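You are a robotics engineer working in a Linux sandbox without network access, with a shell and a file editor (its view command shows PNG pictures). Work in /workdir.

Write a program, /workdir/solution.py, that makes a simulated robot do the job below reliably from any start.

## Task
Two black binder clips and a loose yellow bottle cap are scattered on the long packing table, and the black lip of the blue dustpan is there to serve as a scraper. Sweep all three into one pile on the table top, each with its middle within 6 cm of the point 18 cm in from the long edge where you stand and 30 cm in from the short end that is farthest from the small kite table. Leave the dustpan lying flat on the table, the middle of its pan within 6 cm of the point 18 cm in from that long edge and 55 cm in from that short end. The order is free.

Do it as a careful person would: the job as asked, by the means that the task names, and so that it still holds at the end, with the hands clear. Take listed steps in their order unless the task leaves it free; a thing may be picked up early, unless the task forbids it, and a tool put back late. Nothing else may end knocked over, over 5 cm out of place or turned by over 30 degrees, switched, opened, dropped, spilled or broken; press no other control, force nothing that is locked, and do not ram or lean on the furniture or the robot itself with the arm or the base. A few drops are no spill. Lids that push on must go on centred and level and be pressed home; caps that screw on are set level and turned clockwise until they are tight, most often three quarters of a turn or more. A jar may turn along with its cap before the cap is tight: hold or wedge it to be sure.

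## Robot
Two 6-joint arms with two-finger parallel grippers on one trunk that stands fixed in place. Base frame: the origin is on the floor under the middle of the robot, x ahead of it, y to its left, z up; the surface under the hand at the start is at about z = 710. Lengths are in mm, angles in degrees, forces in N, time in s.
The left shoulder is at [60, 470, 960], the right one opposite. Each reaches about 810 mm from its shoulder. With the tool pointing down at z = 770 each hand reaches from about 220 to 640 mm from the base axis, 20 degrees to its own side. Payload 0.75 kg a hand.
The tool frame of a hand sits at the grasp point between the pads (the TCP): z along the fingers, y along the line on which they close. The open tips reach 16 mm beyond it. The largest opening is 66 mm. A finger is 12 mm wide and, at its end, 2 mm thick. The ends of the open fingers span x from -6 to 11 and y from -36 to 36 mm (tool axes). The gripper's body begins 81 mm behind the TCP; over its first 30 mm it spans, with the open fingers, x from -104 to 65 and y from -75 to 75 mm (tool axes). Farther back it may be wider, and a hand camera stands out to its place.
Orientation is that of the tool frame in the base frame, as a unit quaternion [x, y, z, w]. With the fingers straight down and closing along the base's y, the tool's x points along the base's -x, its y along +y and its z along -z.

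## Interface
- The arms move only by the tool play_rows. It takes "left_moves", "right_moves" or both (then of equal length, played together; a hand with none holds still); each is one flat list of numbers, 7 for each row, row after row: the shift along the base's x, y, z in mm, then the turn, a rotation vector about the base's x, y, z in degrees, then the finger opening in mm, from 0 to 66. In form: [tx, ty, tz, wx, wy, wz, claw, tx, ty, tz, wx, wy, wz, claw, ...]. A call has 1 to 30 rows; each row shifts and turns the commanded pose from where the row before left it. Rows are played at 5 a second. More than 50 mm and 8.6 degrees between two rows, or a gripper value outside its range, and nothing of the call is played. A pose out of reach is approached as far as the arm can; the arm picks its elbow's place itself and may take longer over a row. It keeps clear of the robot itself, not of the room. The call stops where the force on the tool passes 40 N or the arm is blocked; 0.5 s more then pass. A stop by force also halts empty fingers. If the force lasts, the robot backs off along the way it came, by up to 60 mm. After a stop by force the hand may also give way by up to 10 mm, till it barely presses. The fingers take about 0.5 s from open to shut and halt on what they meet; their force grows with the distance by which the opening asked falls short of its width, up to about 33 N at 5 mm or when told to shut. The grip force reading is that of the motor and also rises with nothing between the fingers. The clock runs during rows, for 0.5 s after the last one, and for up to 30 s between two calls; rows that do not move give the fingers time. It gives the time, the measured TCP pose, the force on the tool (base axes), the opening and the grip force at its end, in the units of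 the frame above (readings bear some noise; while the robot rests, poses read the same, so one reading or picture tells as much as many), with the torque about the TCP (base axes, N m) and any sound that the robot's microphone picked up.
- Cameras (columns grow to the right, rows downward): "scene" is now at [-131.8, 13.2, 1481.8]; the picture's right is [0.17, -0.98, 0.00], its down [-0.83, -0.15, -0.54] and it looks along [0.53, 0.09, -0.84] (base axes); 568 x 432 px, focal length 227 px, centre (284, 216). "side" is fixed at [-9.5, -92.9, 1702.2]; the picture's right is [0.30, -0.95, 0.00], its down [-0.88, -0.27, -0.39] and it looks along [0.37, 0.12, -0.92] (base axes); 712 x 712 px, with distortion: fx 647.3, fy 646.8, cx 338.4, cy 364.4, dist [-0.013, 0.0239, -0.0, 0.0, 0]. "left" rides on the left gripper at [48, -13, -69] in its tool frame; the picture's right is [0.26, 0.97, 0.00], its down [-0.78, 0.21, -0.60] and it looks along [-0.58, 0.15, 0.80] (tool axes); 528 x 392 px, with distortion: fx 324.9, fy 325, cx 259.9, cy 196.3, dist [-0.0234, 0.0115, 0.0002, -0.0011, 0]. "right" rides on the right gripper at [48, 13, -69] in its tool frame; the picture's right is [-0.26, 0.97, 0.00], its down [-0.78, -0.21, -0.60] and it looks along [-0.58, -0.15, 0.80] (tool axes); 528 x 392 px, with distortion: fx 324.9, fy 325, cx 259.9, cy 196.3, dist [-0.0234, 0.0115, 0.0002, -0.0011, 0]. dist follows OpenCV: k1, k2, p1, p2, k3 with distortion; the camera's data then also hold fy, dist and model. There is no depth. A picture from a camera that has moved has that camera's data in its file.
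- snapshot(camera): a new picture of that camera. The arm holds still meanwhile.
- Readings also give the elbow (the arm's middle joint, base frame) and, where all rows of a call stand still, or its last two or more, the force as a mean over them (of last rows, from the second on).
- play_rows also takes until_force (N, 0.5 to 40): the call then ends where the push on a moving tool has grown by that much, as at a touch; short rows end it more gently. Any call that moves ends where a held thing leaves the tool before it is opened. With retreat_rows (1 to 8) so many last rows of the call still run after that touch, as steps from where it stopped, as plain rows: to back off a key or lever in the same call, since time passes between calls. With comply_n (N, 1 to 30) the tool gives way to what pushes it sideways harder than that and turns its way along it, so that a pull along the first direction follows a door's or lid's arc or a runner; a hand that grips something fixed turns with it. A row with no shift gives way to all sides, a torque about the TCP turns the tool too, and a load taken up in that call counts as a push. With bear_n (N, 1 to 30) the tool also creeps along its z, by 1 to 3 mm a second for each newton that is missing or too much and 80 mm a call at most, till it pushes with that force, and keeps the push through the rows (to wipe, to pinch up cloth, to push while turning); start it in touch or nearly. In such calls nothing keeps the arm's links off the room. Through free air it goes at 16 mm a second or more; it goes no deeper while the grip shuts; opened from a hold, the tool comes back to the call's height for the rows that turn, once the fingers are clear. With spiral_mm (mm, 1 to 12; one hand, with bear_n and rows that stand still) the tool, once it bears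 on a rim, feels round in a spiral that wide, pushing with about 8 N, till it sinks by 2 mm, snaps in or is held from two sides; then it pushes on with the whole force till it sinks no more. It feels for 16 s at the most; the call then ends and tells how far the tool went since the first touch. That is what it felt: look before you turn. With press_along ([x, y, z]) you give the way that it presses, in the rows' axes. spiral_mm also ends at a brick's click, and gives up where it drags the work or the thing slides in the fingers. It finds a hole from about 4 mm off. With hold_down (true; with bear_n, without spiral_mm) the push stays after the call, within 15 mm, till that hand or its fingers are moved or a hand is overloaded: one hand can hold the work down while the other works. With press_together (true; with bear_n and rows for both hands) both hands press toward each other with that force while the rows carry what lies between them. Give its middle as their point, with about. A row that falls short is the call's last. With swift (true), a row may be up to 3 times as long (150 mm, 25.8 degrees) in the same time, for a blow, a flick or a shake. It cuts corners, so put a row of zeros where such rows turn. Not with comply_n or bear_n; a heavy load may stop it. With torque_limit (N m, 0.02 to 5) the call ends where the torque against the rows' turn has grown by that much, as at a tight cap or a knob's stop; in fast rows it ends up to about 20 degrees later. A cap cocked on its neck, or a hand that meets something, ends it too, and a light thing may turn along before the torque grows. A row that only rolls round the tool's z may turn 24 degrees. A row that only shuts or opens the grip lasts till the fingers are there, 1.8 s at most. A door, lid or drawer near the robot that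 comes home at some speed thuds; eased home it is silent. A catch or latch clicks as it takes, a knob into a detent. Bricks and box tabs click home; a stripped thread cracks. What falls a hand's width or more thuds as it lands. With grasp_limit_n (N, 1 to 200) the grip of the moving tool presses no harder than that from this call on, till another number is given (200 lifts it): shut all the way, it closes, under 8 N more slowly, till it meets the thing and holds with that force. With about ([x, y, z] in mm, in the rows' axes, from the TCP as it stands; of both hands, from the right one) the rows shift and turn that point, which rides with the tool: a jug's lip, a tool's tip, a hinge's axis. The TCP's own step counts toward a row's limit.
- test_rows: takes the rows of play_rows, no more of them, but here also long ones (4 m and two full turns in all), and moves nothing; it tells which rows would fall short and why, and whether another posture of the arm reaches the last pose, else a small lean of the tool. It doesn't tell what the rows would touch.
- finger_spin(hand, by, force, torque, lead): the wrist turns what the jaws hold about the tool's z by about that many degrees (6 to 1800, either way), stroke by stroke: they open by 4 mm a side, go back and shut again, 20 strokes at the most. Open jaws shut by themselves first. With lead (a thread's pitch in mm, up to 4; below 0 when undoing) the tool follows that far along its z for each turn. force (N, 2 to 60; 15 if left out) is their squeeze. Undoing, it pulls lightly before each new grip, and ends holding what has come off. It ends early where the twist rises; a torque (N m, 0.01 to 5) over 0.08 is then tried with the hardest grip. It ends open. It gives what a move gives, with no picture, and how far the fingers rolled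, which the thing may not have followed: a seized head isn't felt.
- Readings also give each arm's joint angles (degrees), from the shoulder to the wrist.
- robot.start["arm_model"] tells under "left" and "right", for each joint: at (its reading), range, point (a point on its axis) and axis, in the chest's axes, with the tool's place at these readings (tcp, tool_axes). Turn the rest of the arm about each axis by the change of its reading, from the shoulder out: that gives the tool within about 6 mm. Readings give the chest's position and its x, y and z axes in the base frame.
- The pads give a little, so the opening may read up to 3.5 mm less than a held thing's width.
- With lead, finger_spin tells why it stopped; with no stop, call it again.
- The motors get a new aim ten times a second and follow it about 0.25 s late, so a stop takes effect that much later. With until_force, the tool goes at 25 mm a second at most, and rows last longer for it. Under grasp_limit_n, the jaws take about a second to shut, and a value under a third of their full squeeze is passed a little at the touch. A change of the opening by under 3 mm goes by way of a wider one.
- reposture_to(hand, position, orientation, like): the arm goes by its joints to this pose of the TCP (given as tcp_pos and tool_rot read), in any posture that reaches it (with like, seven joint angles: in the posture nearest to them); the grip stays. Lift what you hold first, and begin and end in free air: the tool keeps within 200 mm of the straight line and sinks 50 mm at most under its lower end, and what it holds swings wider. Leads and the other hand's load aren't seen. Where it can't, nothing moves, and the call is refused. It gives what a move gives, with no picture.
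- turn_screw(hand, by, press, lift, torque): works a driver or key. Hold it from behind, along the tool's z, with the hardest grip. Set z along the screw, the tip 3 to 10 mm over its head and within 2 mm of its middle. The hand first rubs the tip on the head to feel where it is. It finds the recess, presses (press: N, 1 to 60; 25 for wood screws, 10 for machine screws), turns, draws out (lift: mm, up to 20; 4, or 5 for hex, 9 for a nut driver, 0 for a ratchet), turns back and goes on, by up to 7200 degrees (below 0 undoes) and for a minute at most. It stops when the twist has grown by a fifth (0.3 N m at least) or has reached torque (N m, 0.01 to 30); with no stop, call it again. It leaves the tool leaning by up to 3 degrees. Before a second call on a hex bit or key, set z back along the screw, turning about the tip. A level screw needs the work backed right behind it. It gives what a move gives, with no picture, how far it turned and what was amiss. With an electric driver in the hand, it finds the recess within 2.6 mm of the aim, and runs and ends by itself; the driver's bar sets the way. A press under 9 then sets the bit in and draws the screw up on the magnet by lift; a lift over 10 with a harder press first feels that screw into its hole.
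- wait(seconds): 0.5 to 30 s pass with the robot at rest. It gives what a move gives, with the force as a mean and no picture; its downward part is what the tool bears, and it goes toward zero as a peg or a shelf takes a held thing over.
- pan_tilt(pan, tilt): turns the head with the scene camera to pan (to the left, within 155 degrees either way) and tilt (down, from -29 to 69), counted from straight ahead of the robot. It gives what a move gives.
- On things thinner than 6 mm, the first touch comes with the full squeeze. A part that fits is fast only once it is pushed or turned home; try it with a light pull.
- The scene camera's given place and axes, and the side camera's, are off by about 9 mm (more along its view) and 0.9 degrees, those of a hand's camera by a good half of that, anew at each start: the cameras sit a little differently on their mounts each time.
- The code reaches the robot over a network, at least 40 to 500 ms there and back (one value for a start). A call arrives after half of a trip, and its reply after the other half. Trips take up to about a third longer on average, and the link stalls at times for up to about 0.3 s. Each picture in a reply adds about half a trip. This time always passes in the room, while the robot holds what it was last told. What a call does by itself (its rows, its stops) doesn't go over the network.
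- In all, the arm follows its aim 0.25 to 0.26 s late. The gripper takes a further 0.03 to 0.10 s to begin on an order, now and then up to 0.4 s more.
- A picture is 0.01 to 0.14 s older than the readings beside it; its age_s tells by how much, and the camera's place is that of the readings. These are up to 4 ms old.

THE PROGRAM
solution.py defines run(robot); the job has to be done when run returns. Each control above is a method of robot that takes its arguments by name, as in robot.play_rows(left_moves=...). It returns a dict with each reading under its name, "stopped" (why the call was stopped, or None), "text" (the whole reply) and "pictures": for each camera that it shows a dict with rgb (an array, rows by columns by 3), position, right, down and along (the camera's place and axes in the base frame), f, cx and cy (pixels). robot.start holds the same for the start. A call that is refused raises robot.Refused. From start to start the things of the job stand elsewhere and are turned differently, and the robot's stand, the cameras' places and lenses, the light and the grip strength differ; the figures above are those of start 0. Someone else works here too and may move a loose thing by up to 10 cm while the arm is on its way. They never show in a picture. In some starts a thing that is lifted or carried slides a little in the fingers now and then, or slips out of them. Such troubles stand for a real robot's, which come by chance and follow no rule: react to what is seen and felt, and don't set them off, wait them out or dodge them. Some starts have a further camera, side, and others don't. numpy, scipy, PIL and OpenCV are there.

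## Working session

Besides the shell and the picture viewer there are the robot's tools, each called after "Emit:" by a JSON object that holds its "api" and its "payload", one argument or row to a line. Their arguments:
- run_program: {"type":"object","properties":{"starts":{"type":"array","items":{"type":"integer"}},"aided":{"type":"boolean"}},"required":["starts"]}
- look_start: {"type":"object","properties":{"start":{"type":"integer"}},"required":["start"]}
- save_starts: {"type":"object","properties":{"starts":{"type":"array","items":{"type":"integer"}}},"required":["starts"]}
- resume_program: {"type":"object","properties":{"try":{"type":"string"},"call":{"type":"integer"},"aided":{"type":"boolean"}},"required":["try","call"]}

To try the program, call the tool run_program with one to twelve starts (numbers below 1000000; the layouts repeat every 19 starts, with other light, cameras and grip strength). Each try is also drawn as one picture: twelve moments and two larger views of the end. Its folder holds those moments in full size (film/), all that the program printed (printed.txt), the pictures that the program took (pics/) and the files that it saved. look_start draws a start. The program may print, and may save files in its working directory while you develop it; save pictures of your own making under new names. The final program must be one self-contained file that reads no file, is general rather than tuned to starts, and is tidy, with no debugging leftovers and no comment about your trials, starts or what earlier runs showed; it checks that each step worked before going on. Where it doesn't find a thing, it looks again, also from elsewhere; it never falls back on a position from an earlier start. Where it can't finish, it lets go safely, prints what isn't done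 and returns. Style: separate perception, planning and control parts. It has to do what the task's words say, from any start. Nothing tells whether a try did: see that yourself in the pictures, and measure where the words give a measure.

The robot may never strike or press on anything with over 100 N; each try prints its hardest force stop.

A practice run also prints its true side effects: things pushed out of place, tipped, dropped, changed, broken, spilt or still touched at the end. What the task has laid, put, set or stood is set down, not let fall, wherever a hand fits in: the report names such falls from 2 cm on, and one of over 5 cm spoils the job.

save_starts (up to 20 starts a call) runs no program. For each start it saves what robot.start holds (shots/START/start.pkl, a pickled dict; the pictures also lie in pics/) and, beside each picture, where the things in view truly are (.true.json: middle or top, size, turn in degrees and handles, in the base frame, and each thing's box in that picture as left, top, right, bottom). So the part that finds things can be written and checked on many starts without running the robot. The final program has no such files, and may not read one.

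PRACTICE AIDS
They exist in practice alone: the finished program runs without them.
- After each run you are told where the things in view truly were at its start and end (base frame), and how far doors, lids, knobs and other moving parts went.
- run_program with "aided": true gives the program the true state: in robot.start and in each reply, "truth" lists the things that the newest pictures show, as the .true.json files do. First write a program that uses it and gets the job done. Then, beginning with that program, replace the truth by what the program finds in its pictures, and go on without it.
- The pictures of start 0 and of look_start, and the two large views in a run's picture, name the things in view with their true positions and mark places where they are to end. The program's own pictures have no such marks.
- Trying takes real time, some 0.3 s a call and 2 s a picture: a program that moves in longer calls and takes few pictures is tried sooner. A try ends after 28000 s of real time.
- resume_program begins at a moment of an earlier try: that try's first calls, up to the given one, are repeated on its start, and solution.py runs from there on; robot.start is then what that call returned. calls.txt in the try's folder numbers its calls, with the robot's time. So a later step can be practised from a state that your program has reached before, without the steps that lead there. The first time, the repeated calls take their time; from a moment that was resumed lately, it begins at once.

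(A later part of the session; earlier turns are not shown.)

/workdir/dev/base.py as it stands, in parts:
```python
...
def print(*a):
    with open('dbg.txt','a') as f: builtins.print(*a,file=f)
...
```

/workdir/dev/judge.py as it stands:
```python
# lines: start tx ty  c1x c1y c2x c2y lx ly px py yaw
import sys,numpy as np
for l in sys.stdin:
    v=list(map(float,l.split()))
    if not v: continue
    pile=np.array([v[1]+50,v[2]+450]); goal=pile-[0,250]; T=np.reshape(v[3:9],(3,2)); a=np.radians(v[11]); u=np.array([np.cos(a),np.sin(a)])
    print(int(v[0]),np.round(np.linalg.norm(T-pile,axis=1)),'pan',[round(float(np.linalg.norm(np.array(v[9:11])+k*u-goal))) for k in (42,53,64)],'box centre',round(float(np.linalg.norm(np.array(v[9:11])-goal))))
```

```bash
cd /workdir/dev && python3 judge.py <<'E'
95000 350 -310 382 166 415 129 384 121 380 -67 -61
95001 300 -410 341 75 382 54 346 27 351 -165 -75
95002 350 -410 363 52 418 33 379 25 387 -147 -61
95003 350 -310 407 169 395 114 372 133 383 -68 -61
95004 300 -360 364 110 364 62 337 78 362 -111 -75
95005 350 -310 395 173 410 135 382 117 382 -69 -61
95006 350 -210 377 257 413 216 388 214 377 35 -64
95007 300 -360 364 103 376 70 332 59 352 -113 -76
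95008 350 -360 397 99 388 55 376 81 385 -121 -61
95009 350 -360 401 109 412 72 375 76 383 -116 -60
95016 300 -360 337 104 376 105 330 78 360 -108 -90
95017 250 -310 315 133 304 104 261 121 322 -58 -102
E
```

```text
95000 [32. 19. 25.] pan [6, 7, 17] box centre 47
95001 [36. 35. 14.] pan [13, 16, 24] box centre 45
95002 [39. 19. 26.] pan [27, 21, 19] box centre 64
95003 [30. 26. 29.] pan [6, 10, 20] box centre 45
95004 [24. 31. 18.] pan [24, 26, 31] box centre 50
95005 [33. 11. 29.] pan [5, 9, 20] box centre 45
95006 [29. 27. 29.] pan [9, 3, 14] box centre 51
95007 [19. 33. 36.] pan [14, 15, 23] box centre 47
95008 [ 9. 37. 26.] pan [6, 13, 23] box centre 42
95009 [19. 22. 29.] pan [9, 10, 19] box centre 47
95016 [19. 30. 23.] pan [14, 10, 16] box centre 53
95017 [17. 36. 43.] pan [17, 11, 14] box centre 56
```

Emit:
{"api": "run_program", "payload": {
  "starts": [95010,95011,95012,95013,95014,95015,95018,114001,114004,114016,114017,114008]
}}

```text
start 95010: the program ran to its end; ended at 143 s after 79 calls; force stops 0; side effects: none; picture: runs/048_start95010/film.png
truly, at the start (base frame, mm): binder clip middle [369.0, 190.0, 718.0], turned 43.0 degrees; packing table front top [300.0, -360.0, 710.0], turned -90.0 degrees; binder clip middle [456.0, -19.0, 718.0], turned 33.0 degrees; lid middle [270.0, -20.0, 717.0], turned -90.0 degrees; dustpan middle [332.0, -244.0, 742.0], turned -93.0 degrees
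truly, at the end (base frame, mm): binder clip middle [350.0, 118.0, 718.0], turned 69.0 degrees; packing table front top [300.0, -360.0, 710.0], turned -90.0 degrees; binder clip middle [360.0, 80.0, 718.0], turned 46.0 degrees; lid middle [337.0, 69.0, 717.0], turned -90.0 degrees; dustpan middle [349.0, -116.0, 742.0], turned -77.0 degrees
The clips and the cap are in the pile, and the dustpan lies at its place.

start 95011: the program ran to its end; ended at 147 s after 81 calls; force stops 0; side effects: none; picture: runs/048_start95011/film.png
truly, at the start (base frame, mm): binder clip middle [442.0, 304.0, 718.0], turned -114.0 degrees; packing table front top [350.0, -360.0, 710.0], turned -90.0 degrees; binder clip middle [511.0, 4.0, 718.0], turned -143.0 degrees; lid middle [320.0, -20.0, 717.0], turned -90.0 degrees; dustpan middle [410.0, -368.0, 742.0], turned 90.0 degrees
truly, at the end (base frame, mm): binder clip middle [419.0, 118.0, 718.0], turned -65.0 degrees; packing table front top [350.0, -360.0, 710.0], turned -90.0 degrees; binder clip middle [406.0, 75.0, 718.0], turned -104.0 degrees; lid middle [366.0, 85.0, 717.0], turned -78.0 degrees; dustpan middle [380.0, -123.0, 742.0], turned -61.0 degrees
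The clips and the cap are in the pile, and the dustpan lies at its place.

start 95012: the program ran to its end; ended at 155 s after 81 calls; force stops 0; side effects: none; picture: runs/048_start95012/film.png
truly, at the start (base frame, mm): binder clip middle [403.0, 292.0, 718.0], turned 21.0 degrees; packing table front top [350.0, -310.0, 710.0], turned -90.0 degrees; binder clip middle [550.0, -76.0, 718.0], turned -99.0 degrees; lid middle [320.0, 30.0, 717.0], turned -90.0 degrees; dustpan middle [314.0, -385.0, 742.0], turned 91.0 degrees
truly, at the end (base frame, mm): binder clip middle [408.0, 173.0, 718.0], turned 57.0 degrees; packing table front top [350.0, -310.0, 710.0], turned -90.0 degrees; binder clip middle [435.0, 127.0, 718.0], turned -81.0 degrees; lid middle [378.0, 131.0, 717.0], turned -88.0 degrees; dustpan middle [383.0, -68.0, 742.0], turned -62.0 degrees
The clips and the cap are in the pile, and the dustpan lies at its place.

start 95013: the program ran to its end; ended at 181 s after 96 calls; force stops 0; side effects: none; picture: runs/048_start95013/film.png
truly, at the start (base frame, mm): binder clip middle [328.0, 354.0, 718.0], turned -65.0 degrees; packing table front top [350.0, -310.0, 710.0], turned -90.0 degrees; binder clip middle [520.0, 10.0, 718.0], turned 152.0 degrees; lid middle [320.0, 30.0, 717.0], turned -90.0 degrees; dustpan middle [328.0, -326.0, 742.0], turned 89.0 degrees
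truly, at the end (base frame, mm): binder clip middle [393.0, 162.0, 718.0], turned -32.0 degrees; packing table front top [350.0, -310.0, 710.0], turned -90.0 degrees; binder clip middle [421.0, 126.0, 718.0], turned -179.0 degrees; lid middle [384.0, 118.0, 717.0], turned -97.0 degrees; dustpan middle [378.0, -66.0, 742.0], turned -59.0 degrees
The clips and the cap are in the pile, and the dustpan lies at its place.

start 95014: the program ran to its end; ended at 172 s after 94 calls; force stops 0; side effects: none; picture: runs/048_start95014/film.png
truly, at the start (base frame, mm): binder clip middle [291.0, 272.0, 718.0], turned -4.0 degrees; packing table front top [350.0, -410.0, 710.0], turned -90.0 degrees; binder clip middle [538.0, -103.0, 718.0], turned 72.0 degrees; lid middle [320.0, -70.0, 717.0], turned -90.0 degrees; dustpan middle [402.0, -348.0, 742.0], turned 2.0 degrees
truly, at the end (base frame, mm): binder clip middle [403.0, 74.0, 718.0], turned 71.0 degrees; packing table front top [350.0, -410.0, 710.0], turned -90.0 degrees; binder clip middle [395.0, 32.0, 718.0], turned 47.0 degrees; lid middle [369.0, 20.0, 717.0], turned -82.0 degrees; dustpan middle [368.0, -145.0, 742.0], turned -62.0 degrees
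The clips and the cap are in the pile, and the dustpan lies at its place.

start 95015: the program ran to its end; ended at 150 s after 83 calls; force stops 0; side effects: none; picture: runs/048_start95015/film.png
truly, at the start (base frame, mm): binder clip middle [320.0, 249.0, 718.0], turned -121.0 degrees; packing table front top [400.0, -260.0, 710.0], turned -90.0 degrees; binder clip middle [544.0, 106.0, 718.0], turned 41.0 degrees; lid middle [370.0, 80.0, 717.0], turned -90.0 degrees; dustpan middle [439.0, -210.0, 742.0], turned 1.0 degrees
truly, at the end (base frame, mm): binder clip middle [444.0, 221.0, 718.0], turned -115.0 degrees; packing table front top [400.0, -260.0, 710.0], turned -90.0 degrees; binder clip middle [451.0, 188.0, 718.0], turned 48.0 degrees; lid middle [428.0, 171.0, 717.0], turned -89.0 degrees; dustpan middle [433.0, -14.0, 742.0], turned -61.0 degrees
The clips and the cap are in the pile, and the dustpan lies at its place.

start 95018: the program ran to its end; ended at 204 s after 99 calls; force stops 0; side effects: none; picture: runs/048_start95018/film.png
truly, at the start (base frame, mm): binder clip middle [287.0, 258.0, 718.0], turned 78.0 degrees; packing table front top [350.0, -310.0, 710.0], turned -90.0 degrees; binder clip middle [515.0, 29.0, 718.0], turned -5.0 degrees; lid middle [320.0, 30.0, 717.0], turned -90.0 degrees; dustpan middle [403.0, -266.0, 742.0], turned -177.0 degrees
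truly, at the end (base frame, mm): binder clip middle [375.0, 166.0, 718.0], turned 92.0 degrees; packing table front top [350.0, -310.0, 710.0], turned -90.0 degrees; binder clip middle [420.0, 133.0, 718.0], turned 38.0 degrees; lid middle [384.0, 125.0, 717.0], turned -93.0 degrees; dustpan middle [382.0, -68.0, 742.0], turned -61.0 degrees
Trying again: the right arm stopped: stopped in row 17 (right hand): the held thing left the tool; the commanded pose is now the measured one
The clips and the cap are in the pile, and the dustpan lies at its place.

start 114001: the program ran to its end; ended at 233 s after 133 calls; force stops 0; side effects: none; picture: runs/048_start114001/film.png
truly, at the start (base frame, mm): binder clip middle [241.0, 77.0, 718.0], turned -7.0 degrees; packing table front top [300.0, -410.0, 710.0], turned -90.0 degrees; binder clip middle [473.0, -76.0, 718.0], turned -42.0 degrees; lid middle [270.0, -70.0, 717.0], turned -90.0 degrees; dustpan middle [405.0, -322.0, 742.0], turned -88.0 degrees
truly, at the end (base frame, mm): binder clip middle [342.0, 53.0, 718.0], turned 20.0 degrees; packing table front top [300.0, -410.0, 710.0], turned -90.0 degrees; binder clip middle [397.0, 42.0, 718.0], turned -81.0 degrees; lid middle [354.0, 7.0, 717.0], turned -77.0 degrees; dustpan middle [416.0, -211.0, 742.0], turned -179.0 degrees
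The clips and the cap are in the pile, and the dustpan lies at its place.

start 114004: the program ran to its end; ended at 147 s after 78 calls; force stops 0; side effects: none; picture: runs/048_start114004/film.png
truly, at the start (base frame, mm): binder clip middle [417.0, 196.0, 718.0], turned 90.0 degrees; packing table front top [300.0, -360.0, 710.0], turned -90.0 degrees; binder clip middle [478.0, -105.0, 718.0], turned 163.0 degrees; lid middle [270.0, -20.0, 717.0], turned -90.0 degrees; dustpan middle [322.0, -336.0, 742.0], turned -179.0 degrees
truly, at the end (base frame, mm): binder clip middle [353.0, 114.0, 718.0], turned 52.0 degrees; packing table front top [300.0, -360.0, 710.0], turned -90.0 degrees; binder clip middle [346.0, 65.0, 718.0], turned 141.0 degrees; lid middle [322.0, 72.0, 717.0], turned -95.0 degrees; dustpan middle [352.0, -108.0, 742.0], turned -75.0 degrees
The clips and the cap are in the pile, and the dustpan lies at its place.

start 114016: the program ran to its end; ended at 209 s after 101 calls; force stops 0; side effects: none; picture: runs/048_start114016/film.png
truly, at the start (base frame, mm): binder clip middle [252.0, 314.0, 718.0], turned 153.0 degrees; packing table front top [300.0, -360.0, 710.0], turned -90.0 degrees; binder clip middle [494.0, 98.0, 718.0], turned 104.0 degrees; lid middle [270.0, -20.0, 717.0], turned -90.0 degrees; dustpan middle [309.0, -394.0, 742.0], turned 90.0 degrees
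truly, at the end (base frame, mm): binder clip middle [348.0, 127.0, 718.0], turned 176.0 degrees; packing table front top [300.0, -360.0, 710.0], turned -90.0 degrees; binder clip middle [355.0, 93.0, 718.0], turned 103.0 degrees; lid middle [327.0, 65.0, 717.0], turned -83.0 degrees; dustpan middle [363.0, -113.0, 742.0], turned -74.0 degrees
Trying again: the dustpan has slid in the fingers
The clips and the cap are in the pile, and the dustpan lies at its place.

start 114017: the program ran to its end; ended at 205 s after 116 calls; force stops 0; side effects: none; picture: runs/048_start114017/film.png
truly, at the start (base frame, mm): binder clip middle [335.0, 320.0, 718.0], turned 134.0 degrees; packing table front top [250.0, -310.0, 710.0], turned -90.0 degrees; binder clip middle [403.0, 6.0, 718.0], turned -74.0 degrees; lid middle [220.0, 30.0, 717.0], turned -90.0 degrees; dustpan middle [310.0, -318.0, 742.0], turned 90.0 degrees; kite sleeve middle [770.0, 200.0, 712.0], its own corners [[390.0, 226.0, 710.0], [390.0, 174.0, 710.0], [1130.0, 174.0, 713.0], [1130.0, 226.0, 713.0]], 100% lying open; kite sleeve middle [782.0, 292.0, 712.0], its own corners [[402.0, 318.0, 710.0], [402.0, 266.0, 710.0], [1142.0, 266.0, 713.0], [1142.0, 318.0, 713.0]], 100% lying open
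truly, at the end (base frame, mm): binder clip middle [289.0, 161.0, 718.0], turned 138.0 degrees; packing table front top [250.0, -310.0, 710.0], turned -90.0 degrees; binder clip middle [328.0, 117.0, 718.0], turned -100.0 degrees; lid middle [286.0, 120.0, 717.0], turned -100.0 degrees; dustpan middle [321.0, -55.0, 742.0], turned -104.0 degrees
The clips and the cap are in the pile, and the dustpan lies at its place.

start 114008: the program ran to its end; ended at 195 s after 104 calls; force stops 0; side effects: none; picture: runs/048_start114008/film.png
truly, at the start (base frame, mm): binder clip middle [335.0, 329.0, 718.0], turned -160.0 degrees; packing table front top [350.0, -360.0, 710.0], turned -90.0 degrees; binder clip middle [551.0, -63.0, 718.0], turned 34.0 degrees; lid middle [320.0, -20.0, 717.0], turned -90.0 degrees; dustpan middle [401.0, -321.0, 742.0], turned -4.0 degrees
truly, at the end (base frame, mm): binder clip middle [406.0, 107.0, 718.0], turned -143.0 degrees; packing table front top [350.0, -360.0, 710.0], turned -90.0 degrees; binder clip middle [404.0, 64.0, 718.0], turned 5.0 degrees; lid middle [379.0, 85.0, 717.0], turned -102.0 degrees; dustpan middle [384.0, -120.0, 742.0], turned -61.0 degrees
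The clips and the cap are in the pile, and the dustpan lies at its place.
```

```bash
cd /workdir/dev && python3 judge.py <<'E'
95010 300 -360 350 118 360 80 337 69 349 -116 -77
95011 350 -360 419 118 406 75 366 85 380 -123 -61
95012 350 -310 408 173 435 127 378 131 383 -68 -62
95013 350 -310 393 162 421 126 384 118 378 -66 -59
95014 350 -410 403 74 395 32 369 20 368 -145 -62
95015 400 -260 444 221 451 188 428 171 433 -14 -61
95018 350 -310 375 166 420 133 384 125 382 -68 -61
114001 300 -410 342 53 397 42 354 7 416 -211 -179
114004 300 -360 353 114 346 65 322 72 352 -108 -75
114016 300 -360 348 127 355 93 327 65 363 -113 -74
114017 250 -310 289 161 328 117 286 120 321 -55 -104
114008 350 -360 406 107 404 64 379 85 384 -120 -61
E
cd ..; python3 - <<'E'
import ast,re,collections
s=open('solution.py').read(); t=ast.parse(s)
names=[n.name for n in ast.walk(t) if isinstance(n,(ast.FunctionDef,ast.ClassDef))]+[x.id for n in t.body if isinstance(n,ast.Assign) for g in n.targets for x in ast.walk(g) if isinstance(x,ast.Name)]
print('unused',[n for n in set(names) if len(re.findall(r'\b'+n+r'\b',s))<2])
E
grep -nEi "truth|open\(|pickle|debug|trial|layout|imwrite|todo|print\(" solution.py; awk 'length>100' solution.py; cmp solution.py runs/048_start114008/solution.py && echo same; cat runs/047_start95009/calls.txt | sed -n 10,50p | tr '\n' ';'; ls runs/047_start95009/pics | grep scene.png | tr '\n' ' '
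```

```text
95010 [28. 14. 25.] pan [9, 13, 23] box centre 44
95011 [34. 16. 34.] pan [0, 11, 22] box centre 42
95012 [34. 37. 24.] pan [6, 9, 20] box centre 45
95013 [23. 25. 27.] pan [8, 5, 15] box centre 49
95014 [34.  9. 37.] pan [30, 20, 9] box centre 72
95015 [32.  2. 29.] pan [10, 9, 17] box centre 49
95018 [36. 21. 22.] pan [6, 9, 19] box centre 46
114001 [15. 47. 33.] pan [24, 13, 3] box centre 66
114004 [24. 25. 33.] pan [17, 16, 21] box centre 52
114016 [37.  6. 34.] pan [25, 28, 34] box centre 49
114017 [24. 36. 24.] pan [18, 9, 9] box centre 59
114008 [18. 26. 22.] pan [5, 12, 22] box centre 43
unused ['__getitem__']
1818:                print(f"Trying again: {setback}")
1853:        print(f"Stopping, as {reason}.")
1859:                print(f"While stopping, {setback}.")
1861:        print(f"Not done: {'; '.join(left)}.")
1863:        print("The clips and the cap are in the pile, and the dustpan lies at its place.")
same
10 18.8 s play_rows;11 19.0 s snapshot;12 20.4 s play_rows;13 20.6 s snapshot;14 22.3 s play_rows;15 23.6 s play_rows;16 27.6 s play_rows;17 27.7 s snapshot;18 28.1 s snapshot;19 33.3 s play_rows;20 33.6 s snapshot;21 35.3 s play_rows;22 36.8 s play_rows;23 39.3 s play_rows;24 42.0 s play_rows;25 43.1 s play_rows;26 45.3 s play_rows;27 45.5 s snapshot;28 46.9 s play_rows;29 47.1 s snapshot;30 57.5 s play_rows;31 57.7 s snapshot;32 59.0 s play_rows;33 59.2 s snapshot;34 72.9 s play_rows;35 73.1 s snapshot;36 76.3 s play_rows;37 78.5 s play_rows;38 79.4 s play_rows;39 81.1 s play_rows;40 82.6 s play_rows;41 88.5 s play_rows;42 88.7 s snapshot;43 96.0 s play_rows;44 96.2 s snapshot;45 96.5 s snapshot;46 99.0 s play_rows;47 99.2 s snapshot;48 100.7 s play_rows;49 100.8 s snapshot;50 102.7 s play_rows;000_scene.png 005_scene.png 007_scene.png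 010_scene.png 013_scene.png 015_scene.png 020_scene.png 021_scene.png 024_scene.png 033_scene.png 035_scene.png 038_scene.png 040_scene.png 043_scene.png 052_scene.png 055_scene.png 058_scene.png 060_scene.png 065_scene.png 066_scene.png 070_scene.png 078_scene.png 080_scene.png 082_scene.png 090_scene.png 092_scene.png 094_scene.png 102_scene.png 
```

View /workdir/runs/048_start114001/film.png

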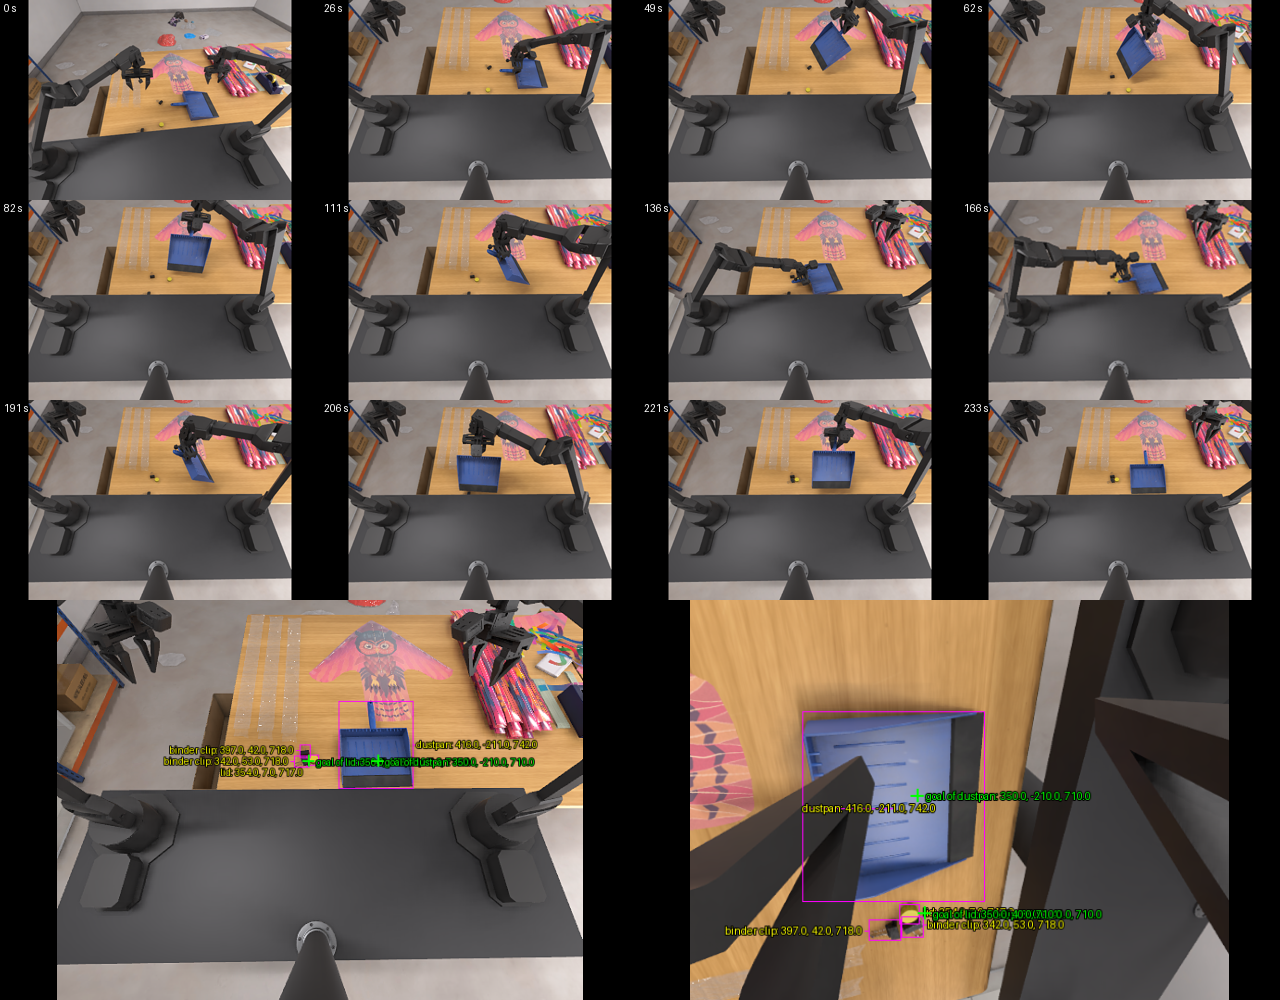

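View /workdir/runs/047_start95009/film.png

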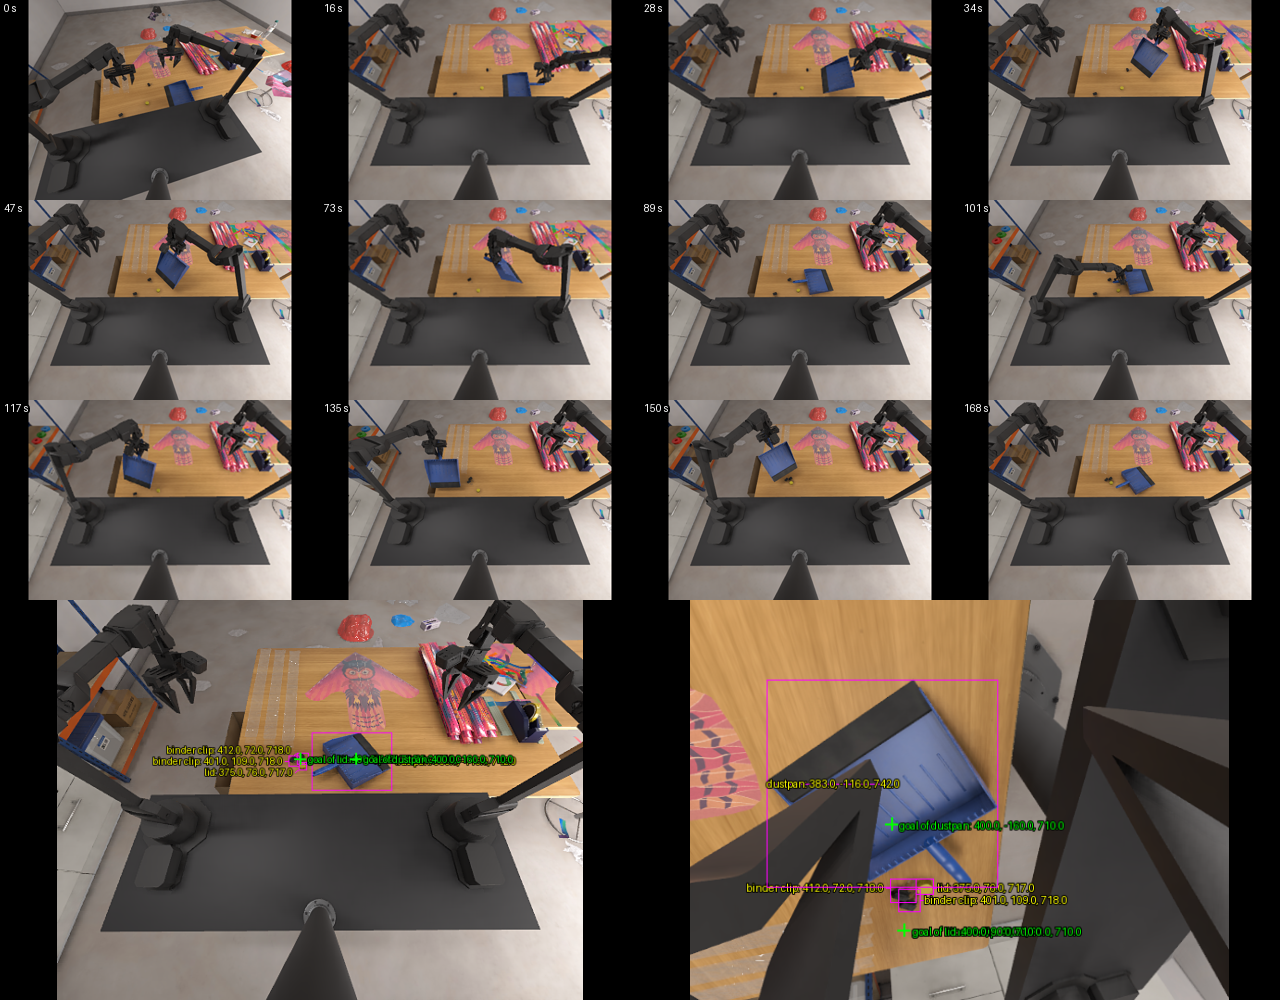

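View /workdir/runs/047_start95009/pics/038_scene.png

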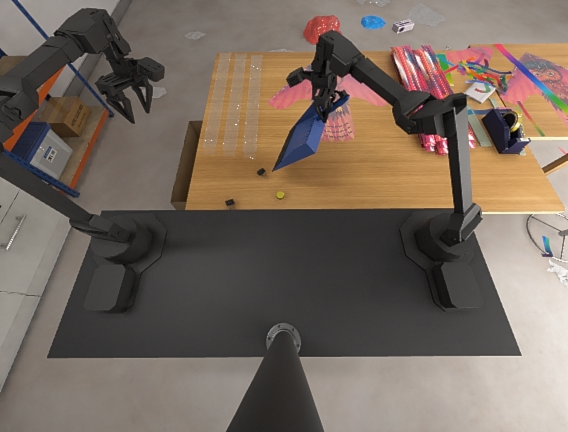

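```bash
cd /workdir && md5sum solution.py && tail -20 solution.py && sed -n 728,735p solution.py
```

```text
88aa51d090ea5d21f501aefb56a1d3de  solution.py
            left.append("the dustpan does not lie at its place")
        return left


def run(robot):
    job = Job(robot)
    try:
        job.work()
    except GiveUp as reason:
        print(f"Stopping, as {reason}.")
        for _ in range(3):
            try:
                job.leave_safely()
                break
            except Setback as setback:
                print(f"While stopping, {setback}.")
    if left := job.not_done():
        print(f"Not done: {'; '.join(left)}.")
    else:
        print("The clips and the cap are in the pile, and the dustpan lies at its place.")
FOLLOWING = {"cap": 0.3, "clip": 0.7}
# How far short of the pile's point it is left (as the first there, and beside
# others), and how far off its middle and its body may end.
STOP_SHORT = {"cap": (18.0, 24.0), "clip": (14.0, 20.0)}
IN_PILE, BODY_IN_PILE = 45.0, 52.0
LEEWAY = 3.0            # a second look at a thing that has not moved may differ by this much
PAN_IN_PLACE, PAN_FLAT = 42.0, 2.5
```

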